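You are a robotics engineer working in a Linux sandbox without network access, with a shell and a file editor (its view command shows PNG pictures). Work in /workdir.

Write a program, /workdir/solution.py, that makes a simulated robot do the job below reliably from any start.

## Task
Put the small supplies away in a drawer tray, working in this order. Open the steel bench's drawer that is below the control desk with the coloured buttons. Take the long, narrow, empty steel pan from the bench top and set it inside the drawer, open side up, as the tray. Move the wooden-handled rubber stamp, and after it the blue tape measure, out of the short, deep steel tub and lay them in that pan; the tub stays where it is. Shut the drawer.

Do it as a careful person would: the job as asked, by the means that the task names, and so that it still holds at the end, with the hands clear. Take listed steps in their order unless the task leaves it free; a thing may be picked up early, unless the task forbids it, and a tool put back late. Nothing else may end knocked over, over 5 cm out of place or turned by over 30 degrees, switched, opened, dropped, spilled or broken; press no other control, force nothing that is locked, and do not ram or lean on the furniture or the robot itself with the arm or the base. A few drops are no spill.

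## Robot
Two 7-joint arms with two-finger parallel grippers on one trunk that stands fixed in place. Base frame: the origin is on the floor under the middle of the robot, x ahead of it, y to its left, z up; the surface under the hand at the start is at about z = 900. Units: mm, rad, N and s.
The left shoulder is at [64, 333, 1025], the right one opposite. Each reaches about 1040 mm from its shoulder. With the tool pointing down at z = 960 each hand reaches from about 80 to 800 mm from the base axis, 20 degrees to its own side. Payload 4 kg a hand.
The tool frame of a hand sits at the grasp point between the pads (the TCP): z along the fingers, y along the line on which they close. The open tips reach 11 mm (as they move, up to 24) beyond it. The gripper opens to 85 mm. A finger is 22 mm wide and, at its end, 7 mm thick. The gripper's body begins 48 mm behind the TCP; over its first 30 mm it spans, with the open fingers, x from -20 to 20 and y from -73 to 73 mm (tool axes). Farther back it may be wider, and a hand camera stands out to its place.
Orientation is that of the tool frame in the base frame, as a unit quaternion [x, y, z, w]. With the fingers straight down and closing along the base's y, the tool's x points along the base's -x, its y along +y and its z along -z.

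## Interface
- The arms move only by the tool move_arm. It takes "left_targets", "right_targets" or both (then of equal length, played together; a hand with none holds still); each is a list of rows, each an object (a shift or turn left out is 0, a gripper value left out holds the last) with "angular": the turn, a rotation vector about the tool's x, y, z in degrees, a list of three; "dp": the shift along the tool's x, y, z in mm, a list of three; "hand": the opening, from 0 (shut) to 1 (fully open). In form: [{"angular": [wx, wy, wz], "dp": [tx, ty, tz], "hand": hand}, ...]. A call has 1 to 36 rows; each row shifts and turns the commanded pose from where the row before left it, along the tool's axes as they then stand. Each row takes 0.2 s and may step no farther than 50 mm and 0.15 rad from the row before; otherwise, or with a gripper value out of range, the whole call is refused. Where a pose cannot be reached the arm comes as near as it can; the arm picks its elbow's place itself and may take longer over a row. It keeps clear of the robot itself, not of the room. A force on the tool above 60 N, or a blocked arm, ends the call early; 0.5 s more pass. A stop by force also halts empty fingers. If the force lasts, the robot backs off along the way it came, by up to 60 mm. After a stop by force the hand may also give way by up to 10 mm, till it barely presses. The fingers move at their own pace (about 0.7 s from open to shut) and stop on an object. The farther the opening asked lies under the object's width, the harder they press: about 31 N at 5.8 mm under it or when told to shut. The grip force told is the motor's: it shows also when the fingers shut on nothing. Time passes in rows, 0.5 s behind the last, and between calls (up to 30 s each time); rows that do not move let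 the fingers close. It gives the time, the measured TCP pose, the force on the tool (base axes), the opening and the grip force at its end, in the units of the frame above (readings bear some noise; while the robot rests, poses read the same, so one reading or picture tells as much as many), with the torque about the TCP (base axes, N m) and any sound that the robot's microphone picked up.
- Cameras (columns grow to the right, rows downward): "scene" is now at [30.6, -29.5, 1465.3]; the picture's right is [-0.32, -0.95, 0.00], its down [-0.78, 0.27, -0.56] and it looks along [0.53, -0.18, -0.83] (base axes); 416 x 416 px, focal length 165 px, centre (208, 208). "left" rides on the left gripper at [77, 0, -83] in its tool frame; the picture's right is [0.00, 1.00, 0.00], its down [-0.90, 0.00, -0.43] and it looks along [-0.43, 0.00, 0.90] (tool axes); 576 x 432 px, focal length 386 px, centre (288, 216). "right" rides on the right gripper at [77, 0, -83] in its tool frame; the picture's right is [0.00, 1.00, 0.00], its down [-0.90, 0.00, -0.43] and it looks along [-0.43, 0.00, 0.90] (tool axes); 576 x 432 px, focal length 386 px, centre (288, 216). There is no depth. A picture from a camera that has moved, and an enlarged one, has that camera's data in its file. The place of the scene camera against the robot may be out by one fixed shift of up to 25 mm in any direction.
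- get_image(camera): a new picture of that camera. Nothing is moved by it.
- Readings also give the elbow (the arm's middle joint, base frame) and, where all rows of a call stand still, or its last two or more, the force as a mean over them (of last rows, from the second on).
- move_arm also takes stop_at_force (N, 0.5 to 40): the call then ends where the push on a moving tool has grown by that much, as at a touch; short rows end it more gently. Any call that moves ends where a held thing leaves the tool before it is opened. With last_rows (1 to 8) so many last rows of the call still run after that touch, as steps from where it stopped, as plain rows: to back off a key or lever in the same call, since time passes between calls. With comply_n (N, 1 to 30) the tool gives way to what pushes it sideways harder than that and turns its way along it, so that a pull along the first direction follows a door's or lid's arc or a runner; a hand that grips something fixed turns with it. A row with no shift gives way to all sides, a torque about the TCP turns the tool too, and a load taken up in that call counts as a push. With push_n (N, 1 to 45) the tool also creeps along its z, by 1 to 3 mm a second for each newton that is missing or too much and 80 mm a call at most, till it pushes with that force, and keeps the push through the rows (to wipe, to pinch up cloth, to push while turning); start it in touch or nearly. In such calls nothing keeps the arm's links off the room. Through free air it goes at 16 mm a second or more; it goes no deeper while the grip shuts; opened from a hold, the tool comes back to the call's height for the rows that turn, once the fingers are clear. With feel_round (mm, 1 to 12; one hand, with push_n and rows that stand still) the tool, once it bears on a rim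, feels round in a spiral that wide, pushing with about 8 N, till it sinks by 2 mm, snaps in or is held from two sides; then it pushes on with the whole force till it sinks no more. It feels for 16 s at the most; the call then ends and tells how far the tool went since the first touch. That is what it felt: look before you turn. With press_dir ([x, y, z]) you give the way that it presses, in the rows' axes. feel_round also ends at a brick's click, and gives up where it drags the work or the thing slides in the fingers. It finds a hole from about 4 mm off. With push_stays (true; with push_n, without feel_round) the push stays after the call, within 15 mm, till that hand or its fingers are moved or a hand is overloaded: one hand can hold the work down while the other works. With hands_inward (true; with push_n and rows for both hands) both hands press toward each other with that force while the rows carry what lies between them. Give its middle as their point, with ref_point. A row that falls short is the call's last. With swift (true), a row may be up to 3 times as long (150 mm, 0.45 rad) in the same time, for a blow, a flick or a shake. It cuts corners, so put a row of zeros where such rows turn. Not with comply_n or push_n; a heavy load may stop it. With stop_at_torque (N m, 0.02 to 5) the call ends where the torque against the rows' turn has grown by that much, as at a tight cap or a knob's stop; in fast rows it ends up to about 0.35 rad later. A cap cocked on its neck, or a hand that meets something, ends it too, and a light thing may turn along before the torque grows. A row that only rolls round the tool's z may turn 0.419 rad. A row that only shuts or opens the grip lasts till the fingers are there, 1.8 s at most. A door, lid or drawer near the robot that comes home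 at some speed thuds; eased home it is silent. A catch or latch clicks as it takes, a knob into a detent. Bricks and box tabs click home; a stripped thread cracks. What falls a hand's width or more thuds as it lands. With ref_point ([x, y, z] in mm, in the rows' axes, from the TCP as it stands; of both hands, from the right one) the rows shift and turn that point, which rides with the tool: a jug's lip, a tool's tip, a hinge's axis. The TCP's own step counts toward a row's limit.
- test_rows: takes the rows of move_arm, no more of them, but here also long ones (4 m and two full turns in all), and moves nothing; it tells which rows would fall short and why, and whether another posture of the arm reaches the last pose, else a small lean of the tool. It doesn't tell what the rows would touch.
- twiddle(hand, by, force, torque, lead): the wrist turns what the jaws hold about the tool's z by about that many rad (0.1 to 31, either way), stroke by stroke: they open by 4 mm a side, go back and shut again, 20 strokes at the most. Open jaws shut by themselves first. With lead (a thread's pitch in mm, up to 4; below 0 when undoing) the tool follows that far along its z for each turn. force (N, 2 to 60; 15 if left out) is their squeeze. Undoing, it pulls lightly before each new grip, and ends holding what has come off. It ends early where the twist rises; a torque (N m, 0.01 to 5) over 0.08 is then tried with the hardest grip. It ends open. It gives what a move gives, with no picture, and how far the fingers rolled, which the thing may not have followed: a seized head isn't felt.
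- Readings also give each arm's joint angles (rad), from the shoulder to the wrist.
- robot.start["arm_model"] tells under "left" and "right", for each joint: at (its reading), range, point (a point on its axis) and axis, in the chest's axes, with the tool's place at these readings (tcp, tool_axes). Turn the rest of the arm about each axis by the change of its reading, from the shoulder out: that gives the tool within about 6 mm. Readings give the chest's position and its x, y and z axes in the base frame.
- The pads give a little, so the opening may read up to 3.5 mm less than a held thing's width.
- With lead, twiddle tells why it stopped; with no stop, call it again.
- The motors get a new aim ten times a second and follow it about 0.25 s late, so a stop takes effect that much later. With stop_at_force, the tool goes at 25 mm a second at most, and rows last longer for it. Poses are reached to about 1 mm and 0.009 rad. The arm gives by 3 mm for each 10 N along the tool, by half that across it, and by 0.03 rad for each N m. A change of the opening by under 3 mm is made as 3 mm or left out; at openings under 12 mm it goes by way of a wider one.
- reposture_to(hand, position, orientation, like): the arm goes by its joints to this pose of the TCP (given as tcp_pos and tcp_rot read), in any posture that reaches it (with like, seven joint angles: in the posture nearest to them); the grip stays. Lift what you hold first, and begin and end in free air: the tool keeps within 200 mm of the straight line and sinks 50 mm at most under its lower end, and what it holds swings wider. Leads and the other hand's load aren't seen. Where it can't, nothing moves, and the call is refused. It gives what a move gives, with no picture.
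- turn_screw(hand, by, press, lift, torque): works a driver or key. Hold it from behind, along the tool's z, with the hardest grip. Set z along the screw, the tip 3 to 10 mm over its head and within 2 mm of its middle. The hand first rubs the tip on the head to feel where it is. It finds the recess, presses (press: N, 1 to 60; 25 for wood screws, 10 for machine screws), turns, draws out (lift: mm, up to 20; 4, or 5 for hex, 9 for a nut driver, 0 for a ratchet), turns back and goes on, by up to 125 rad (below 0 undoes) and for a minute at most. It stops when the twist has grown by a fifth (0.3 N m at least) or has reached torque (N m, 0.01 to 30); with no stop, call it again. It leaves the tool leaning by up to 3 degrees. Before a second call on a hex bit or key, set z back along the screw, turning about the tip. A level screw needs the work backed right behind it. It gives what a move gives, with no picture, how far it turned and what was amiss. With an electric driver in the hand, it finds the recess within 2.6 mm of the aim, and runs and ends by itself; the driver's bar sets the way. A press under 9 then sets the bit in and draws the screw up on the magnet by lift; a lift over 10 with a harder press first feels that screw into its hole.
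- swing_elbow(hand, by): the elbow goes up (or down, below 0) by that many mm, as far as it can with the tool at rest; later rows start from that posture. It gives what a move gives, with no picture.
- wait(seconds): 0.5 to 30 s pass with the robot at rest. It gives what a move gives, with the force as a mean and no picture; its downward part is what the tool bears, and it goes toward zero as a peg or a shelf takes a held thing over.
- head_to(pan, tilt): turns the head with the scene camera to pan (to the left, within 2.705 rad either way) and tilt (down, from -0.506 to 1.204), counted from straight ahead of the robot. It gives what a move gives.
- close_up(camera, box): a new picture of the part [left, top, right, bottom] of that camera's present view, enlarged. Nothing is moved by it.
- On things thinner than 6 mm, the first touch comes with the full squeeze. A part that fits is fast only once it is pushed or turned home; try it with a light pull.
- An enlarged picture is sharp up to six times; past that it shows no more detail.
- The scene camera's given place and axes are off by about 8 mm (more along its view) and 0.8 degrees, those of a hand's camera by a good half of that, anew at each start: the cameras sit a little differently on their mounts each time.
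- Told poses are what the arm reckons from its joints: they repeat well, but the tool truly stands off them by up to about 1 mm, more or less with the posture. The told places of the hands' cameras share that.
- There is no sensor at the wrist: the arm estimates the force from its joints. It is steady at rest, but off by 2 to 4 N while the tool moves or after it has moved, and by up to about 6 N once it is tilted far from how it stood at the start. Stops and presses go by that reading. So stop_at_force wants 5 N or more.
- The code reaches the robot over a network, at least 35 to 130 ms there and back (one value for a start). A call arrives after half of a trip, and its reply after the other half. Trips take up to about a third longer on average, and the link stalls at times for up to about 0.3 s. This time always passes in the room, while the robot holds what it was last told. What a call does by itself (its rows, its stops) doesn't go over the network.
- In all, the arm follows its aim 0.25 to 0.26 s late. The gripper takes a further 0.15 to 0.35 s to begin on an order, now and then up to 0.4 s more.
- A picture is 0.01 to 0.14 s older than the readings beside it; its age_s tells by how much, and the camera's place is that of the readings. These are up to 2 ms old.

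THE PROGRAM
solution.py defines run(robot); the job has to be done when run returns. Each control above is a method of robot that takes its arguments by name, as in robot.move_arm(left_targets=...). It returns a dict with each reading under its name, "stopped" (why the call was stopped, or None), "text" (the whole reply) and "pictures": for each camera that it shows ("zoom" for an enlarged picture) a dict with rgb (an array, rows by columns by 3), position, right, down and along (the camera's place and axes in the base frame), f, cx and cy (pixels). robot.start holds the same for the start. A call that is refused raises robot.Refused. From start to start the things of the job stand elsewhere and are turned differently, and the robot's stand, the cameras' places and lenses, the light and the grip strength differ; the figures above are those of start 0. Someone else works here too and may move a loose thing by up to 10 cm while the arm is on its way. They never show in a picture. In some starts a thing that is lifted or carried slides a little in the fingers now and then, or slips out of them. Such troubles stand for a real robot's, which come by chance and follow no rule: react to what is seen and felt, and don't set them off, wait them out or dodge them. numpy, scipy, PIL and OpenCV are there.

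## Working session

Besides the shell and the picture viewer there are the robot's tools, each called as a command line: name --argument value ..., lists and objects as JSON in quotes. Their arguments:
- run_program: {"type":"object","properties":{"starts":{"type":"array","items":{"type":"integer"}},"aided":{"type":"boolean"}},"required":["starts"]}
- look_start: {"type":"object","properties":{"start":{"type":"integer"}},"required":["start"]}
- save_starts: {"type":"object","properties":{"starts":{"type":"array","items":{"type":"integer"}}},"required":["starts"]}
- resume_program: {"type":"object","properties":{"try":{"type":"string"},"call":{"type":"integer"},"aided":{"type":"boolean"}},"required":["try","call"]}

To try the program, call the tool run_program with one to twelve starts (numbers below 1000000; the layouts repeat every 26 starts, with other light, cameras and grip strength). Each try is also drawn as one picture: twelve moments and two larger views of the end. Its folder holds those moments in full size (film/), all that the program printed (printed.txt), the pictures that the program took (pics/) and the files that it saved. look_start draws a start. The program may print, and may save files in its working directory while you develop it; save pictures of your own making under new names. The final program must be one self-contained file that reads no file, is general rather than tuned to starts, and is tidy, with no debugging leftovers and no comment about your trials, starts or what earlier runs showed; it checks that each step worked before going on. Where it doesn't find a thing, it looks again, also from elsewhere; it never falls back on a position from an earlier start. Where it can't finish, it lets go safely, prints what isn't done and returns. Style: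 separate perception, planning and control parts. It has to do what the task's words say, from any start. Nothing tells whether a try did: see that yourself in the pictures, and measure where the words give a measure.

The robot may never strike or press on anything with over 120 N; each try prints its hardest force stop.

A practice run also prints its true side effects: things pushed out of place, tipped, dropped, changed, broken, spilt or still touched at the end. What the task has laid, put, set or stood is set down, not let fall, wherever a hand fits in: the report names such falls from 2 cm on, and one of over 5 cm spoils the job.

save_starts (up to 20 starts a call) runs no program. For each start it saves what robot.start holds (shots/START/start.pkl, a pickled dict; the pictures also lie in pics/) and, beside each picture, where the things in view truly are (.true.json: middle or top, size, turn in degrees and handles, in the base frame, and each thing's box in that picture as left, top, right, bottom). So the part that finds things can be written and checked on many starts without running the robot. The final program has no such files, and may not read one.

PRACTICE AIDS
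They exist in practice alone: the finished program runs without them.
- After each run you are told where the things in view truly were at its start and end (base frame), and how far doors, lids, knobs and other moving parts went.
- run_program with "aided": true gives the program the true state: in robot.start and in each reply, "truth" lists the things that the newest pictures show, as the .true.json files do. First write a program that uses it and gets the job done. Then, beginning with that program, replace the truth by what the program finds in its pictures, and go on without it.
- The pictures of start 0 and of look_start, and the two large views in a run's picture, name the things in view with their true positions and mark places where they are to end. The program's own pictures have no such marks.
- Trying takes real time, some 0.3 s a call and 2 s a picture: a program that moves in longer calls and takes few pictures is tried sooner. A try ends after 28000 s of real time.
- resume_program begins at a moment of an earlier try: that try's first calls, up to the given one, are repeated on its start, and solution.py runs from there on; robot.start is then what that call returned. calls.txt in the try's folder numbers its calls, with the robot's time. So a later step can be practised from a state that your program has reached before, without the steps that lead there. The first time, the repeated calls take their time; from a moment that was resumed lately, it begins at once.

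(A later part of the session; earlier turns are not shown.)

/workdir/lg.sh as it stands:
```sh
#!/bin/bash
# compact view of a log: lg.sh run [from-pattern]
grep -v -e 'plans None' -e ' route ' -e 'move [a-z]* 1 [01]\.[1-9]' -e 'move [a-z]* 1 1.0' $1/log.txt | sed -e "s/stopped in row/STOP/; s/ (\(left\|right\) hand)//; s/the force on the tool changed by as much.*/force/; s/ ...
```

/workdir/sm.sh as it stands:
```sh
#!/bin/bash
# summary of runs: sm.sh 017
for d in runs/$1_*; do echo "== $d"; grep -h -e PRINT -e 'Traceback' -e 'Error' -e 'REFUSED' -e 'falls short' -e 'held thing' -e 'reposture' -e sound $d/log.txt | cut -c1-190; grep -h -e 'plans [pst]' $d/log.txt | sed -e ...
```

run_program --starts '[2,4,6,7,11,12,13,14,15,16,17,18]' --aided true

```text
start 2: the program ran to its end; ended at 306 s after 146 calls; force stops 0; side effects: none; picture: runs/017_start2/film.png
truly, at the start (base frame, mm): stationery drawer middle [662.0, -209.0, 771.0], slid to 0.0 (shut 0.0, open 380.0); small steel pan middle [612.0, -254.0, 932.0], turned -153.0 degrees; rubber stamp middle [803.0, -67.0, 943.0], turned -135.0 degrees; small pan top [612.0, -254.0, 904.0], turned -153.0 degrees; tape measure middle [753.0, -18.0, 937.0], turned -135.0 degrees; front flap of the packing case middle [504.0, -582.0, 1141.0], turned to 100.0 degrees (shut 0.0, open 125.0)
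truly, at the end (base frame, mm): stationery drawer middle [662.0, -209.0, 771.0], slid to -0.0 (shut 0.0, open 380.0); small steel pan middle [704.0, -146.0, 767.0], turned -135.0 degrees; rubber stamp middle [743.0, -107.0, 778.0], turned -134.0 degrees; tape measure middle [667.0, -185.0, 772.0], turned -135.0 degrees; front flap of the packing case middle [504.0, -582.0, 1141.0], turned to 100.0 degrees (shut 0.0, open 125.0); right flap of the packing case middle [504.0, -818.0, 1137.0], turned to 100.0 degrees (shut 0.0, open 125.0)
truly, parts that move: stationery drawer slides from 0 (shut) to 380 (open) mm: 0 at the start, 0 to 281.4 on the way, -0 at the end; front flap of the packing case turns from 0 (shut) to 125 (open) degrees: 100 at the start, 100 to 100 on the way, 100 at the end; right flap of the packing case turns from 0 (shut) to 125 (open) degrees: 100 at the start, 100 to 100 on the way, 100 at the end; left flap of the packing case turns from 0 (shut) to 125 (open) degrees: 100 at the start, 100 to 100 on the way, 100 at the end; emergency stop slides from 0 (shut) to 9 (open) mm: 0 at the start, 0 to 0 on the way, 0 at the end; count zero button slides from 0 (shut) to 5 (open) mm: -0 at the start, -0 to -0 on the way, -0 at the end; jog button slides from 0 (shut) to 5 (open) mm: -0 at the start, -0 to -0 on the way, -0 at the end; mode switch turns from 0 (shut) to 100 (open) degrees: -0 at the start, -0 to -0 on the way, -0 at the end
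wall 495s cpu 40s pics 28

start 4: the program ran to its end; ended at 295 s after 142 calls; force stops 0; side effects: none; picture: runs/017_start4/film.png
truly, at the start (base frame, mm): stationery drawer middle [697.0, -245.0, 771.0], slid to 0.0 (shut 0.0, open 380.0); small steel pan middle [598.0, -358.0, 932.0], turned -152.0 degrees; rubber stamp middle [838.0, -102.0, 943.0], turned -135.0 degrees; small pan top [598.0, -358.0, 904.0], turned -152.0 degrees; tape measure middle [788.0, -53.0, 937.0], turned -135.0 degrees; front flap of the packing case middle [540.0, -617.0, 1141.0], turned to 100.0 degrees (shut 0.0, open 125.0)
truly, at the end (base frame, mm): stationery drawer middle [697.0, -245.0, 771.0], slid to -0.0 (shut 0.0, open 380.0); small steel pan middle [740.0, -182.0, 767.0], turned -135.0 degrees; rubber stamp middle [779.0, -142.0, 778.0], turned -131.0 degrees; tape measure middle [704.0, -219.0, 772.0], turned -135.0 degrees; front flap of the packing case middle [540.0, -617.0, 1141.0], turned to 100.0 degrees (shut 0.0, open 125.0)
truly, parts that move: stationery drawer slides from 0 (shut) to 380 (open) mm: 0 at the start, 0 to 330.7 on the way, -0 at the end; front flap of the packing case turns from 0 (shut) to 125 (open) degrees: 100 at the start, 100 to 100 on the way, 100 at the end; right flap of the packing case turns from 0 (shut) to 125 (open) degrees: 100 at the start, 100 to 100 on the way, 100 at the end; left flap of the packing case turns from 0 (shut) to 125 (open) degrees: 100 at the start, 100 to 100 on the way, 100 at the end; emergency stop slides from 0 (shut) to 9 (open) mm: 0 at the start, 0 to 0 on the way, 0 at the end; count zero button slides from 0 (shut) to 5 (open) mm: -0 at the start, -0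 to -0 on the way, -0 at the end; reset button slides from 0 (shut) to 5 (open) mm: -0 at the start, -0 to -0 on the way, -0 at the end; stop button slides from 0 (shut) to 5 (open) mm: -0 at the start, -0 to -0 on the way, -0 at the end
wall 480s cpu 41s pics 28

start 6: the program ran to its end; ended at 320 s after 158 calls; force stops 0; side effects: none; picture: runs/017_start6/film.png
truly, at the start (base frame, mm): stationery drawer middle [740.0, 132.0, 771.0], slid to 0.0 (shut 0.0, open 380.0); small steel pan middle [779.0, 132.0, 932.0], turned -140.0 degrees; rubber stamp middle [598.0, 272.0, 943.0], turned -45.0 degrees; small pan top [779.0, 132.0, 904.0], turned -140.0 degrees; tape measure middle [548.0, 223.0, 937.0], turned -45.0 degrees; scrap tub middle [573.0, 247.0, 940.0], turned -45.0 degrees
truly, at the end (base frame, mm): stationery drawer middle [740.0, 132.0, 771.0], slid to -0.0 (shut 0.0, open 380.0); small steel pan middle [680.0, 173.0, 767.0], turned -45.0 degrees; rubber stamp middle [646.0, 211.0, 778.0], turned -45.0 degrees; tape measure middle [716.0, 136.0, 772.0], turned -45.0 degrees
truly, parts that move: stationery drawer slides from 0 (shut) to 380 (open) mm: 0 at the start, 0 to 336.7 on the way, -0 at the end; start button slides from 0 (shut) to 5 (open) mm: -0 at the start, -0 to -0 on the way, -0 at the end; stop button slides from 0 (shut) to 5 (open) mm: -0 at the start, -0 to -0 on the way, -0 at the end; count zero button slides from 0 (shut) to 5 (open) mm: -0 at the start, -0 to -0 on the way, -0 at the end; jog button slides from 0 (shut) to 5 (open) mm: -0 at the start, -0 to -0 on the way, -0 at the end; emergency stop slides from 0 (shut) to 9 (open) mm: 0 at the start, 0 to 0 on the way, 0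 at the end; left flap of the packing case turns from 0 (shut) to 125 (open) degrees: 100 at the start, 100 to 100 on the way, 100 at the end; reset button slides from 0 (shut) to 5 (open) mm: -0 at the start, -0 to -0 on the way, -0 at the end
Trying again, as the tape measure is not where it was.
wall 523s cpu 48s pics 33

start 7: the program ran to its end; ended at 298 s after 146 calls; force stops 0; side effects: none; picture: runs/017_start7/film.png
truly, at the start (base frame, mm): stationery drawer middle [733.0, -280.0, 771.0], slid to 0.0 (shut 0.0, open 380.0); small steel pan middle [638.0, -274.0, 932.0], turned -46.0 degrees; rubber stamp middle [873.0, -138.0, 943.0], turned -135.0 degrees; small pan top [638.0, -274.0, 904.0], turned -46.0 degrees; tape measure middle [824.0, -88.0, 937.0], turned -135.0 degrees; front flap of the packing case middle [575.0, -652.0, 1141.0], turned to 100.0 degrees (shut 0.0, open 125.0)
truly, at the end (base frame, mm): stationery drawer middle [733.0, -280.0, 771.0], slid to 0.0 (shut 0.0, open 380.0); small steel pan middle [772.0, -220.0, 767.0], turned 45.0 degrees; rubber stamp middle [810.0, -180.0, 778.0], turned -133.0 degrees; tape measure middle [736.0, -256.0, 772.0], turned -135.0 degrees; front flap of the packing case middle [575.0, -652.0, 1141.0], turned to 100.0 degrees (shut 0.0, open 125.0)
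truly, parts that move: stationery drawer slides from 0 (shut) to 380 (open) mm: 0 at the start, 0 to 335 on the way, 0 at the end; front flap of the packing case turns from 0 (shut) to 125 (open) degrees: 100 at the start, 100 to 100 on the way, 100 at the end; reset button slides from 0 (shut) to 5 (open) mm: -0 at the start, -0 to -0 on the way, -0 at the end; stop button slides from 0 (shut) to 5 (open) mm: -0 at the start, -0 to -0 on the way, -0 at the end; jog button slides from 0 (shut) to 5 (open) mm: -0 at the start, -0 to -0 on the way, -0 at the end; start button slides from 0 (shut) to 5 (open) mm: -0 at the start, -0 to -0 on the way, -0 at the end; count zero button slides from 0 (shut) to 5 (open) mm: -0 at the start, -0 to -0 on the way, -0 at the end; pitch dial turns from 0 (shut) to 100 (open) degrees: 100 at the start, 100 to 100 on the way, 100 at the end
wall 490s cpu 38s pics 27

start 11: the program ran to its end; ended at 299 s after 148 calls; force stops 0; side effects: none; picture: runs/017_start11/film.png
truly, at the start (base frame, mm): stationery drawer middle [733.0, -280.0, 771.0], slid to 0.0 (shut 0.0, open 380.0); small steel pan middle [511.0, -410.0, 932.0], turned 33.0 degrees; rubber stamp middle [873.0, -138.0, 943.0], turned -135.0 degrees; small pan top [511.0, -410.0, 904.0], turned 33.0 degrees; tape measure middle [824.0, -88.0, 937.0], turned -135.0 degrees; front flap of the packing case middle [575.0, -652.0, 1141.0], turned to 100.0 degrees (shut 0.0, open 125.0)
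truly, at the end (base frame, mm): stationery drawer middle [733.0, -280.0, 771.0], slid to -0.0 (shut 0.0, open 380.0); small steel pan middle [770.0, -222.0, 767.0], turned 45.0 degrees; rubber stamp middle [807.0, -184.0, 778.0], turned -135.0 degrees; tape measure middle [733.0, -258.0, 772.0], turned -135.0 degrees; front flap of the packing case middle [575.0, -652.0, 1141.0], turned to 100.0 degrees (shut 0.0, open 125.0)
truly, parts that move: stationery drawer slides from 0 (shut) to 380 (open) mm: 0 at the start, 0 to 336.8 on the way, -0 at the end; front flap of the packing case turns from 0 (shut) to 125 (open) degrees: 100 at the start, 100 to 100 on the way, 100 at the end; left flap of the packing case turns from 0 (shut) to 125 (open) degrees: 100 at the start, 100 to 100 on the way, 100 at the end; emergency stop slides from 0 (shut) to 9 (open) mm: 0 at the start, 0 to 0 on the way, 0 at the end; reset button slides from 0 (shut) to 5 (open) mm: -0 at the start, -0 to -0 on the way, -0 at the end; stop button slides from 0 (shut) to 5 (open) mm: -0 at the start, -0 to -0 on the way, -0 at the end; jog button slides from 0 (shut) to 5 (open) mm: -0 at the start, -0 to -0 on the way, -0 at the end; start button slides from 0 (shut) to 5 (open) mm: -0 at the start, -0 to -0 on the way, -0 at the end
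wall 474s cpu 37s pics 27

start 12: the program ran to its end; ended at 288 s after 141 calls; force stops 0; side effects: none; picture: runs/017_start12/film.png
truly, at the start (base frame, mm): stationery drawer middle [697.0, -245.0, 771.0], slid to 0.0 (shut 0.0, open 380.0); small steel pan middle [700.0, -303.0, 932.0], turned 137.0 degrees; rubber stamp middle [838.0, -102.0, 943.0], turned -135.0 degrees; small pan top [700.0, -303.0, 904.0], turned 137.0 degrees; tape measure middle [788.0, -53.0, 937.0], turned -135.0 degrees; scrap tub middle [813.0, -78.0, 940.0], turned -135.0 degrees
truly, at the end (base frame, mm): stationery drawer middle [697.0, -245.0, 771.0], slid to -0.0 (shut 0.0, open 380.0); small steel pan middle [737.0, -183.0, 767.0], turned -135.0 degrees; rubber stamp middle [776.0, -144.0, 778.0], turned -135.0 degrees; tape measure middle [700.0, -220.0, 772.0], turned -135.0 degrees; front flap of the packing case middle [540.0, -617.0, 1141.0], turned to 100.0 degrees (shut 0.0, open 125.0)
truly, parts that move: stationery drawer slides from 0 (shut) to 380 (open) mm: 0 at the start, 0 to 329.5 on the way, -0 at the end; front flap of the packing case turns from 0 (shut) to 125 (open) degrees: 100 at the start, 100 to 100 on the way, 100 at the end; right flap of the packing case turns from 0 (shut) to 125 (open) degrees: 100 at the start, 100 to 100 on the way, 100 at the end; left flap of the packing case turns from 0 (shut) to 125 (open) degrees: 100 at the start, 100 to 100 on the way, 100 at the end; emergency stop slides from 0 (shut) to 9 (open) mm: 0 at the start, 0 to 0 on the way, 0 at the end; count zero button slides from 0 (shut) to 5 (open) mm: -0 at the start, -0 to -0 on the way, -0 at the end; jog button slides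 from 0 (shut) to 5 (open) mm: -0 at the start, -0 to -0 on the way, -0 at the end; reset button slides from 0 (shut) to 5 (open) mm: -0 at the start, -0 to -0 on the way, -0 at the end
wall 475s cpu 41s pics 28

start 13: the program ran to its end; ended at 360 s after 169 calls; force stops 0; side effects: none; picture: runs/017_start13/film.png
truly, at the start (base frame, mm): stationery drawer middle [733.0, -280.0, 771.0], slid to 0.0 (shut 0.0, open 380.0); small steel pan middle [600.0, -404.0, 932.0], turned -112.0 degrees; rubber stamp middle [873.0, -138.0, 943.0], turned -135.0 degrees; small pan top [600.0, -404.0, 904.0], turned -112.0 degrees; tape measure middle [824.0, -88.0, 937.0], turned -135.0 degrees; front flap of the packing case middle [575.0, -652.0, 1141.0], turned to 100.0 degrees (shut 0.0, open 125.0); scrap tub middle [849.0, -113.0, 940.0], turned -135.0 degrees
truly, at the end (base frame, mm): stationery drawer middle [733.0, -280.0, 771.0], slid to -0.0 (shut 0.0, open 380.0); small steel pan middle [771.0, -221.0, 767.0], turned -135.0 degrees; rubber stamp middle [812.0, -181.0, 778.0], turned -133.0 degrees; tape measure middle [735.0, -255.0, 772.0], turned -135.0 degrees; front flap of the packing case middle [575.0, -652.0, 1141.0], turned to 100.0 degrees (shut 0.0, open 125.0)
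truly, parts that move: stationery drawer slides from 0 (shut) to 380 (open) mm: 0 at the start, 0 to 335.5 on the way, -0 at the end; front flap of the packing case turns from 0 (shut) to 125 (open) degrees: 100 at the start, 100 to 100 on the way, 100 at the end; left flap of the packing case turns from 0 (shut) to 125 (open) degrees: 100 at the start, 100 to 100 on the way, 100 at the end; emergency stop slides from 0 (shut) to 9 (open) mm: 0 at the start, 0 to 0 on the way, 0 at the end; count zero button slides from 0 (shut) to 5 (open) mm: -0 at the start, -0 to -0 on the way, -0 at the end; right flap of the packing case turns from 0 (shut) to 125 (open) degrees: 100 at the start, 100 to 100 on the way, 100 at the end; mode switch turns from 0 (shut) to 100 (open) degrees: -0 at the start, -0 to -0 on the way, -0 at the end; reset button slides from 0 (shut) to 5 (open) mm: -0 at the start, -0 to -0 on the way, -0 at the end
Trying again, as the pan is not where it was.
wall 559s cpu 43s pics 30

start 14: the program ran to its end; ended at 279 s after 143 calls; force stops 0; side effects: none; picture: runs/017_start14/film.png
truly, at the start (base frame, mm): stationery drawer middle [662.0, -280.0, 771.0], slid to 0.0 (shut 0.0, open 380.0); small steel pan middle [585.0, -272.0, 932.0], turned -33.0 degrees; rubber stamp middle [803.0, -138.0, 943.0], turned -135.0 degrees; small pan top [585.0, -272.0, 904.0], turned -33.0 degrees; tape measure middle [753.0, -88.0, 937.0], turned -135.0 degrees; scrap tub middle [778.0, -113.0, 940.0], turned -135.0 degrees; front flap of the packing case middle [504.0, -652.0, 1141.0], turned to 100.0 degrees (shut 0.0, open 125.0)
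truly, at the end (base frame, mm): stationery drawer middle [662.0, -280.0, 771.0], slid to -0.0 (shut 0.0, open 380.0); small steel pan middle [720.0, -241.0, 767.0], turned 45.0 degrees; rubber stamp middle [759.0, -204.0, 778.0], turned -135.0 degrees; tape measure middle [685.0, -278.0, 772.0], turned -135.0 degrees; front flap of the packing case middle [504.0, -652.0, 1141.0], turned to 100.0 degrees (shut 0.0, open 125.0)
truly, parts that move: stationery drawer slides from 0 (shut) to 380 (open) mm: 0 at the start, 0 to 278.4 on the way, -0 at the end; front flap of the packing case turns from 0 (shut) to 125 (open) degrees: 100 at the start, 100 to 100 on the way, 100 at the end; reset button slides from 0 (shut) to 5 (open) mm: -0 at the start, -0 to -0 on the way, -0 at the end; jog button slides from 0 (shut) to 5 (open) mm: -0 at the start, -0 to -0 on the way, -0 at the end; stop button slides from 0 (shut) to 5 (open) mm: -0 at the start, -0 to -0 on the way, -0 at the end; left flap of the packing case turns from 0 (shut) to 125 (open) degrees: 100 at the start, 100 to 100 on the way, 100 at the end; emergency stop slides from 0 (shut) to 9 (open) mm: 0 at the start, 0 to 0 on the way, 0 at the end; count zero button slides from 0 (shut) to 5 (open) mm: -0 at the start, -0 to -0 on the way, -0 at the end
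wall 461s cpu 40s pics 28

start 15: the program ran to its end; ended at 302 s after 150 calls; force stops 0; side effects: none; picture: runs/017_start15/film.png
truly, at the start (base frame, mm): stationery drawer middle [697.0, -315.0, 771.0], slid to 0.0 (shut 0.0, open 380.0); small steel pan middle [641.0, -418.0, 932.0], turned -125.0 degrees; rubber stamp middle [838.0, -173.0, 943.0], turned -135.0 degrees; tape measure middle [788.0, -123.0, 937.0], turned -135.0 degrees
truly, at the end (base frame, mm): stationery drawer middle [697.0, -315.0, 771.0], slid to -0.0 (shut 0.0, open 380.0); small steel pan middle [799.0, -309.0, 767.0], turned -135.0 degrees; rubber stamp middle [838.0, -266.0, 778.0], turned -125.0 degrees; tape measure middle [763.0, -347.0, 772.0], turned -135.0 degrees; front flap of the packing case middle [540.0, -688.0, 1141.0], turned to 100.0 degrees (shut 0.0, open 125.0)
truly, parts that move: stationery drawer slides from 0 (shut) to 380 (open) mm: 0 at the start, 0 to 331.4 on the way, -0 at the end; front flap of the packing case turns from 0 (shut) to 125 (open) degrees: 100 at the start, 100 to 100 on the way, 100 at the end; reset button slides from 0 (shut) to 5 (open) mm: -0 at the start, -0 to -0 on the way, -0 at the end; left flap of the packing case turns from 0 (shut) to 125 (open) degrees: 100 at the start, 100 to 100 on the way, 100 at the end; emergency stop slides from 0 (shut) to 9 (open) mm: 0 at the start, 0 to 0 on the way, 0 at the end; count zero button slides from 0 (shut) to 5 (open) mm: -0 at the start, -0 to -0 on the way, -0 at the end; mode switch turns from 0 (shut) to 100 (open) degrees: -0 at the start, -0 to -0 on the way, -0 at the end; jog button slides from 0 (shut) to 5 (open) mm: -0 at the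 start, -0 to -0 on the way, -0 at the end
Trying again, as the pan is not where it was.
wall 497s cpu 41s pics 31

start 16: the program ran to its end; ended at 282 s after 139 calls; force stops 0; side effects: none; picture: runs/017_start16/film.png
truly, at the start (base frame, mm): stationery drawer middle [662.0, -280.0, 771.0], slid to 0.0 (shut 0.0, open 380.0); small steel pan middle [528.0, -387.0, 932.0], turned 92.0 degrees; rubber stamp middle [803.0, -138.0, 943.0], turned -135.0 degrees; small pan top [528.0, -387.0, 904.0], turned 92.0 degrees; tape measure middle [753.0, -88.0, 937.0], turned -135.0 degrees; front flap of the packing case middle [504.0, -652.0, 1141.0], turned to 100.0 degrees (shut 0.0, open 125.0); packing case middle [622.0, -771.0, 980.0], turned -135.0 degrees; scrap tub middle [778.0, -113.0, 940.0], turned -135.0 degrees
truly, at the end (base frame, mm): stationery drawer middle [662.0, -280.0, 771.0], slid to -0.0 (shut 0.0, open 380.0); small steel pan middle [710.0, -215.0, 767.0], turned -135.0 degrees; rubber stamp middle [750.0, -178.0, 778.0], turned -138.0 degrees; tape measure middle [672.0, -251.0, 772.0], turned -135.0 degrees; front flap of the packing case middle [504.0, -652.0, 1141.0], turned to 100.0 degrees (shut 0.0, open 125.0)
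truly, parts that move: stationery drawer slides from 0 (shut) to 380 (open) mm: 0 at the start, 0 to 278.5 on the way, -0 at the end; front flap of the packing case turns from 0 (shut) to 125 (open) degrees: 100 at the start, 100 to 100 on the way, 100 at the end; emergency stop slides from 0 (shut) to 9 (open) mm: 0 at the start, 0 to 0 on the way, 0 at the end; right flap of the packing case turns from 0 (shut) to 125 (open) degrees: 100 at the start, 100 to 100 on the way, 100 at the end; left flap of the packing case turns from 0 (shut) to 125 (open) degrees: 100 at the start, 100 to 100 on the way, 100 at the end; reset button slides from 0 (shut) to 5 (open) mm: -0 at the start, -0 to -0 on the way, -0 at the end; jog button slides from 0 (shut) to 5 (open) mm: -0 at the start, -0 to -0 on the way, -0 at the end; stop button slides from 0 (shut) to 5 (open) mm: -0 at the start, -0 to -0 on the way, -0 at the end
wall 473s cpu 40s pics 27

start 17: the program ran to its end; ended at 303 s after 150 calls; force stops 0; side effects: none; picture: runs/017_start17/film.png
truly, at the start (base frame, mm): stationery drawer middle [662.0, -280.0, 771.0], slid to 0.0 (shut 0.0, open 380.0); small steel pan middle [474.0, -400.0, 932.0], turned -88.0 degrees; rubber stamp middle [803.0, -138.0, 943.0], turned -135.0 degrees; small pan top [474.0, -400.0, 904.0], turned -88.0 degrees; tape measure middle [753.0, -88.0, 937.0], turned -135.0 degrees; front flap of the packing case middle [504.0, -652.0, 1141.0], turned to 100.0 degrees (shut 0.0, open 125.0); left flap of the packing case middle [741.0, -652.0, 1137.0], turned to 100.0 degrees (shut 0.0, open 125.0); packing case middle [622.0, -771.0, 980.0], turned -135.0 degrees; scrap tub middle [778.0, -113.0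, 940.0], turned -135.0 degrees; emergency stop middle [831.0, -585.0, 991.0], slid to 0.0 (shut 0.0, open 9.0); right flap of the packing case middle [504.0, -889.0, 1137.0], turned to 100.0 degrees (shut 0.0, open 125.0)
truly, at the end (base frame, mm): stationery drawer middle [662.0, -280.0, 771.0], slid to 0.0 (shut 0.0, open 380.0); small steel pan middle [705.0, -215.0, 767.0], turned 45.0 degrees; rubber stamp middle [745.0, -172.0, 778.0], turned -134.0 degrees; tape measure middle [668.0, -252.0, 772.0], turned -135.0 degrees; front flap of the packing case middle [504.0, -652.0, 1141.0], turned to 100.0 degrees (shut 0.0, open 125.0)
truly, parts that move: stationery drawer slides from 0 (shut) to 380 (open) mm: 0 at the start, 0 to 281.5 on the way, 0 at the end; front flap of the packing case turns from 0 (shut) to 125 (open) degrees: 100 at the start, 100 to 100 on the way, 100 at the end; left flap of the packing case turns from 0 (shut) to 125 (open) degrees: 100 at the start, 100 to 100 on the way, 100 at the end; emergency stop slides from 0 (shut) to 9 (open) mm: 0 at the start, 0 to 0 on the way, 0 at the end; right flap of the packing case turns from 0 (shut) to 125 (open) degrees: 100 at the start, 100 to 100 on the way, 100 at the end; reset button slides from 0 (shut) to 5 (open) mm: -0 at the start, -0 to -0 on the way, -0 at the end; stop button slides from 0 (shut) to 5 (open) mm: -0 at the start, -0 to -0 on the way, -0 at the end; jog button slides from 0 (shut) to 5 (open) mm: -0 at the start, -0 to -0 on the way, -0 at the end
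wall 496s cpu 40s pics 29

start 18: the program ran to its end; ended at 283 s after 139 calls; force stops 0; side effects: none; picture: runs/017_start18/film.png
truly, at the start (base frame, mm): stationery drawer middle [697.0, -245.0, 771.0], slid to 0.0 (shut 0.0, open 380.0); small steel pan middle [625.0, -287.0, 932.0], turned -51.0 degrees; rubber stamp middle [838.0, -102.0, 943.0], turned -135.0 degrees; small pan top [625.0, -287.0, 904.0], turned -51.0 degrees; tape measure middle [788.0, -53.0, 937.0], turned -135.0 degrees; scrap tub middle [813.0, -78.0, 940.0], turned -135.0 degrees
truly, at the end (base frame, mm): stationery drawer middle [697.0, -245.0, 771.0], slid to -0.0 (shut 0.0, open 380.0); small steel pan middle [733.0, -187.0, 767.0], turned 45.0 degrees; rubber stamp middle [773.0, -147.0, 778.0], turned -134.0 degrees; tape measure middle [696.0, -223.0, 772.0], turned -135.0 degrees; front flap of the packing case middle [540.0, -617.0, 1141.0], turned to 100.0 degrees (shut 0.0, open 125.0)
truly, parts that move: stationery drawer slides from 0 (shut) to 380 (open) mm: 0 at the start, 0 to 330.5 on the way, -0 at the end; front flap of the packing case turns from 0 (shut) to 125 (open) degrees: 100 at the start, 100 to 100 on the way, 100 at the end; left flap of the packing case turns from 0 (shut) to 125 (open) degrees: 100 at the start, 100 to 100 on the way, 100 at the end; right flap of the packing case turns from 0 (shut) to 125 (open) degrees: 100 at the start, 100 to 100 on the way, 100 at the end; emergency stop slides from 0 (shut) to 9 (open) mm: 0 at the start, 0 to 0 on the way, 0 at the end; count zero button slides from 0 (shut) to 5 (open) mm: -0 at the start, -0 to -0 on the way, -0 at the end; reset button slides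 from 0 (shut) to 5 (open) mm: -0 at the start, -0 to -0 on the way, -0 at the end; stop button slides from 0 (shut) to 5 (open) mm: -0 at the start, -0 to -0 on the way, -0 at the end
wall 486s cpu 41s pics 28
```

```bash
cd /workdir && cp dev/final.py dev/good_017.py; ./sm.sh 017 | cut -c1-330; ./lg.sh runs/017_start6 170 | grep -B8 -A8 "PRINT"
```

```text
== runs/017_start11
pan 3600 14 right cost 0.89 (0.07) z 937.0] tilt 18 w 13.0 gap 7.9 0.9s|stamp 1800 20 right cost 1.85 (1.66) z 974.0] tilt 36 w 31.0 gap 9.0 1.1s|tape 252 31 right cost 6.82 (3.66) z 977.0] tilt 30 w 32.5 gap 2.6 2.2s
== runs/017_start12
pan 1152 20 right cost 2.43 (1.74) z 937.0] tilt 18 w 13.0 gap 7.9 2.0s|stamp 1800 20 right cost 1.45 (1.17) z 968.0] tilt 32 w 31.0 gap 8.6 1.1s|tape 1620 58 right cost 5.80 (3.66) z 977.0] tilt 30 w 32.5 gap 2.8 4.8s
== runs/017_start13
[ 113.1 #55] PRINT Trying again, as the pan is not where it was.
pan 2664 20 right cost 1.99 (1.24) z 937.0] tilt 18 w 13.0 gap 7.9 1.1s|pan 2664 20 right cost 1.83 (0.14) z 937.0] tilt 18 w 13.0 gap 7.6 1.1s|stamp 1800 20 right cost 1.70 (1.36) z 968.0] tilt 36 w 31.0 gap 9.0 1.2s|tape 936 54 right cost 6.18 (2.90) z 977.0] tilt 34 w 32.5 gap 2.3 3.2s
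== runs/017_start14
pan 2160 17 right cost 2.08 (1.08) z 937.0] tilt 18 w 13.0 gap 8.2 0.9s|stamp 1800 20 right cost 1.03 (0.75) z 968.0] tilt 26 w 31.0 gap 9.8 1.0s|tape 1800 59 right cost 5.32 (2.51) z 971.0] tilt 19 w 32.5 gap 2.3 4.7s
== runs/017_start15
[   8.7 #4]   reposture left [-0.72, -0.01, 0.01, 1.3, -0.0, 1.85, 0.59] [-0.429, -0.021, 0.29, 1.309, 0.002, 1.852, 0.588] None
[  94.5 #50] PRINT Trying again, as the pan is not where it was.
pan 2448 20 right cost 1.71 (1.16) z 937.0] tilt 18 w 13.0 gap 7.9 1.2s|pan 2448 20 right cost 1.70 (1.16) z 937.0] tilt 18 w 13.0 gap 7.9 1.1s|stamp 1800 20 right cost 1.56 (1.22) z 968.0] tilt 32 w 31.0 gap 9.0 1.0s|tape 612 38 right cost 5.72 (3.59) z 978.0] tilt 26 w 32.5 gap 3.1 2.6s
== runs/017_start16
[   9.2 #5]   reposture left [-0.79, -0.01, -0.04, 1.38, 0.02, 1.77, 0.63] [-0.571, -0.016, 0.175, 1.381, 0.023, 1.777, 0.621] None
pan 2352 18 right cost 2.09 (0.81) z 937.0] tilt 18 w 13.0 gap 7.6 1.2s|stamp 1800 20 right cost 1.10 (0.68) z 968.0] tilt 26 w 31.0 gap 8.3 1.0s|tape 1800 58 right cost 5.11 (2.44) z 971.0] tilt 19 w 32.5 gap 2.3 5.1s
== runs/017_start17
[ 298.1 #148]   reposture right [-0.04, 0.03, -0.12, 1.71, 0.26, 1.2, -0.62] [0.171, 0.023, 0.101, 1.717, 0.257, 1.197, -0.602] None
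pan 2400 11 right cost 2.08 (0.81) z 937.0] tilt 18 w 13.0 gap 7.6 1.0s|stamp 1800 20 right cost 1.26 (0.95) z 968.0] tilt 28 w 31.0 gap 9.9 1.0s|tape 1800 55 left cost 5.30 (1.46) z 954.0] tilt 26 w 70.0 gap 3.2 5.1s
== runs/017_start18
[  31.4 #16]   reposture right [-0.92, 0.0, -0.61, 1.69, 0.04, 1.28, 0.09] [-0.695, -0.002, -0.393, 1.7, 0.04, 1.281, 0.08] None
pan 1872 18 right cost 1.16 (0.59) z 937.0] tilt 18 w 13.0 gap 7.6 0.9s|stamp 1800 20 right cost 1.44 (1.17) z 968.0] tilt 32 w 31.0 gap 8.9 1.0s|tape 1620 57 right cost 5.83 (3.66) z 977.0] tilt 30 w 32.5 gap 2.8 5.0s
== runs/017_start2
[   6.2 #3]   reposture left [-0.39, 0.0, -0.12, 1.43, 0.02, 1.71, 1.23] [-0.12, -0.002, 0.152, 1.438, 0.017, 1.71, 1.234] None
pan 2736 20 right cost 0.89 (0.11) z 937.0] tilt 18 w 13.0 gap 7.6 1.0s|stamp 1800 20 right cost 1.36 (1.01) z 968.0] tilt 28 w 31.0 gap 9.4 1.0s|tape 1800 56 left cost 4.96 (1.52) z 954.0] tilt 26 w 70.0 gap 3.0 4.9s
== runs/017_start4
pan 2952 18 right cost 0.76 (0.10) z 937.0] tilt 18 w 13.0 gap 7.9 1.0s|stamp 1800 20 right cost 1.34 (1.18) z 968.0] tilt 32 w 31.0 gap 9.6 1.1s|tape 1800 59 right cost 5.81 (3.66) z 977.0] tilt 30 w 32.5 gap 2.9 5.4s
== runs/017_start6
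[  19.4 #9]   reposture right [-0.89, -0.03, -0.13, 1.45, 0.04, 1.74, 0.63] [-0.634, -0.04, 0.108, 1.454, 0.049, 1.738, 0.618] None
[ 224.1 #109] PRINT Trying again, as the tape measure is not where it was.
pan 672 19 right cost 3.91 (1.78) z 937.0] tilt 18 w 13.0 gap 7.9 2.1s|stamp 1800 20 left cost 0.32 (0.00) z 968.0] tilt 0 w 31.0 gap 19.0 1.0s|tape 1746 58 left cost 3.62 (1.27) z 946.0] tilt 0 w 70.0 gap 1.8 4.3s|tape 1800 20 left cost 1.37 (0.79) z 954.0] tilt 0 w 70.0 gap 7.8 1.3s
== runs/017_start7
pan 2112 20 right cost 1.26 (0.56) z 937.0] tilt 18 w 13.0 gap 7.6 0.9s|stamp 1800 19 right cost 1.84 (1.66) z 974.0] tilt 36 w 31.0 gap 9.2 1.2s|tape 252 31 right cost 6.24 (3.66) z 977.0] tilt 30 w 32.5 gap 2.8 2.3s
[ 205.4 #100] find tape measure [19, 20] score 0.40 [549.5, -196.6, 772.0] err [1.5, -419.6, -165.0] yaw 89.4 tilt 21/1 0.9s
[ 212.0 #103] outline tub [21] score 0.78 [572.1, 247.0, 900.0] err [-0.9, 0.0, 0.0] yaw 0.1 tilt 0/0 0.9s
[ 212.0 #103] find tape measure [21] score 0.63 [548.1, 222.5, 937.0] err [0.1, -0.5, 0.0] yaw -0.0 tilt 0/1 0.5s
[ 215.1 #105] find tape measure [21, 22] score 0.44 [542.6, 209.1, 916.5] err [-5.4, -13.9, -20.5] yaw -0.0 tilt 90/1 1.2s
[ 215.1 #105] find stamp [21, 22] score 0.00 [0.0, 0.0, 38.5] err [-408.0, 27.0, -739.5] yaw 45.0 tilt 0/0 0.0s
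[ 215.1 #105] plans tape measure 1746 58 left cost 3.62 (1.27) grip [543.0, 209.0, 946.0] tilt 0 w 70.0 end [484.0, -94.0, 785.0] gap 1.8 4.3s
[ 223.2 #108] follow tape measure [23] score 0.34 [0.7, 6.5, 0.0] err [-2.5, -9.8, -20.5] yaw -5.7 tilt 90/1
[ 224.1 #109]   move left 1  tcp [542.8, 208.6, 1040.8] F [0.9, -0.4, 0.1] w 85.2  
[ 224.1 #109] PRINT Trying again, as the tape measure is not where it was.
[ 228.0 #112] outline pan [24] score 0.91 [441.2, -65.0, 735.0] err [-0.8, -0.0, -0.5] yaw -0.1 tilt 0/0 1.2s
[ 232.0 #114] outline tub [25] score 0.80 [572.6, 247.1, 900.0] err [-0.4, 0.1, 0.0] yaw -0.1 tilt 0/0 0.9s
[ 232.0 #114] find tape measure [25] score 0.64 [548.6, 221.1, 937.0] err [0.6, -1.9, 0.0] yaw -0.4 tilt 0/1 0.5s
[ 235.1 #116] find tape measure [25, 26] score 0.66 [547.6, 222.1, 937.0] err [-0.4, -0.9, 0.0] yaw -0.0 tilt 0/1 1.0s
[ 235.1 #116] find stamp [25, 26] score 0.00 [0.0, 0.0, 38.5] err [-408.0, 27.0, -739.5] yaw 45.0 tilt 0/0 0.0s
[ 235.1 #116] plans tape measure 1800 20 left cost 1.37 (0.79) grip [548.0, 222.0, 954.0] tilt 0 w 70.0 end [478.0, -102.0, 789.0] gap 7.8 1.3s
[ 240.0 #119] follow tape measure [27] score 0.60 [-0.5, 0.0, 0.0] err [-0.9, -0.9, 0.0] yaw -0.0 tilt 0/1
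[ 242.4 #120]   move left 2  {sf: 9} tcp [547.9, 222.0, 1009.1] F [1.5, 0.0, 0.9] w 85.2  
```

```bash
cd /workdir && echo follow; grep -h "follow" runs/017_*/log.txt | awk '{for(i=1;i<=NF;i++) if($i=="score") print $(i+1)}' | sort -n | paste -sd' '; echo outlines; for k in bench handle pan tub roll; do echo -n "$k: "; grep -h "outline $k" runs/017_*/log.txt | awk '{for(i=1;i<=NF;i++) if($i=="score") print $(i+1)}' | sort -n | head -22| paste -sd' '; done; for k in stamp tape; do echo -n "$k: "; grep -h "find $k" runs/017_*/log.txt | awk '{for(i=1;i<=NF;i++) if($i=="score") print $(i+1)}' | sort -n | head -34| paste -sd' '; done; grep -h " g " runs/017_*/log.txt | sed 's/.* w //' | awk '{printf "%s/%s ",$1,$3}'
```

```text
follow
0.34 0.60 0.60 0.61 0.62 0.63 0.63 0.63 0.63 0.63 0.64 0.64 0.65 0.65 0.65 0.65 0.65 0.66 0.66 0.67 0.67 0.67 0.67 0.68 0.69 0.69 0.69 0.69 0.69 0.69 0.69 0.69 0.71 0.71 0.71 0.71 0.71 0.72 0.72 0.72 0.72 0.73 0.73 0.73 0.73 0.73 0.73 0.73 0.74
outlines
bench: 0.43 0.43 0.60 0.60 0.61 0.64 0.64 0.64 0.64 0.64 0.64 0.65 0.67 0.67 0.69 0.69 0.69 0.70 0.70 0.71 0.72 0.72
handle: 0.56 0.57 0.59 0.60 0.60 0.61 0.61 0.63 0.64 0.66 0.67 0.71 0.72 0.74 0.74 0.75 0.77 0.78 0.79 0.79 0.81 0.81
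pan: 0.34 0.40 0.41 0.43 0.49 0.50 0.53 0.53 0.54 0.54 0.55 0.56 0.58 0.59 0.61 0.64 0.65 0.69 0.70 0.71 0.73 0.74
tub: 0.43 0.45 0.48 0.49 0.49 0.54 0.55 0.55 0.59 0.60 0.60 0.64 0.78 0.80 0.84 0.84 0.86 0.86 0.87 0.88 0.89 0.89
roll: 0.12 0.49 0.58 0.59 0.60 0.74 0.89 0.90 0.91 0.91 0.91 0.92 0.92 0.92 0.93 0.93 0.93 0.93 0.93 0.94 0.94 0.94
stamp: 0.00 0.00 0.00 0.00 0.00 0.00 0.00 0.00 0.00 0.00 0.00 0.23 0.24 0.61 0.63 0.64 0.64 0.64 0.64 0.64 0.65 0.65 0.65 0.65 0.65 0.65 0.65 0.66 0.66 0.66 0.66 0.66 0.66 0.67
tape: 0.00 0.28 0.28 0.31 0.40 0.40 0.40 0.41 0.43 0.44 0.44 0.44 0.46 0.47 0.48 0.49 0.51 0.59 0.60 0.61 0.61 0.62 0.62 0.62 0.63 0.63 0.64 0.64 0.64 0.65 0.65 0.65 0.66 0.66
11.5/32.8 13.1/29.0 32.3/32.4 32.0/32.6 11.5/33.0 11.6/32.3 13.2/28.2 30.4/32.0 32.0/32.0 11.6/32.3 11.5/28.4 13.1/24.7 30.4/28.5 32.3/28.6 11.5/28.7 11.7/26.7 13.2/23.5 30.4/26.5 31.9/26.6 11.7/27.0 11.5/41.0 13.3/37.0 30.2/40.6 32.0/40.7 11.5/40.4 11.6/26.0 13.3/21.8 30.8/26.1 32.0/26.0 11.6/26.1 11.6/24.9 13.2/21.0 31.6/24.7 69.7/24.9 11.6/25.2 11.6/26.0 13.2/22.0 30.4/25.6 32.1/25.5 11.6/25.7 11.6/43.8 13.2/40.2 30.4/44.3 69.6/43.3 11.6/43.0 11.6/43.8 13.2/40.1 30.4/44.0 32.0/44.2 11.6/43.6 11.5/23.5 13.2/20.7 31.2/23.9 68.8/23.2 11.5/23.8 11.7/43.3 13.3/38.7 31.6/42.4 32.0/42.7 11.7/42.9 
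```

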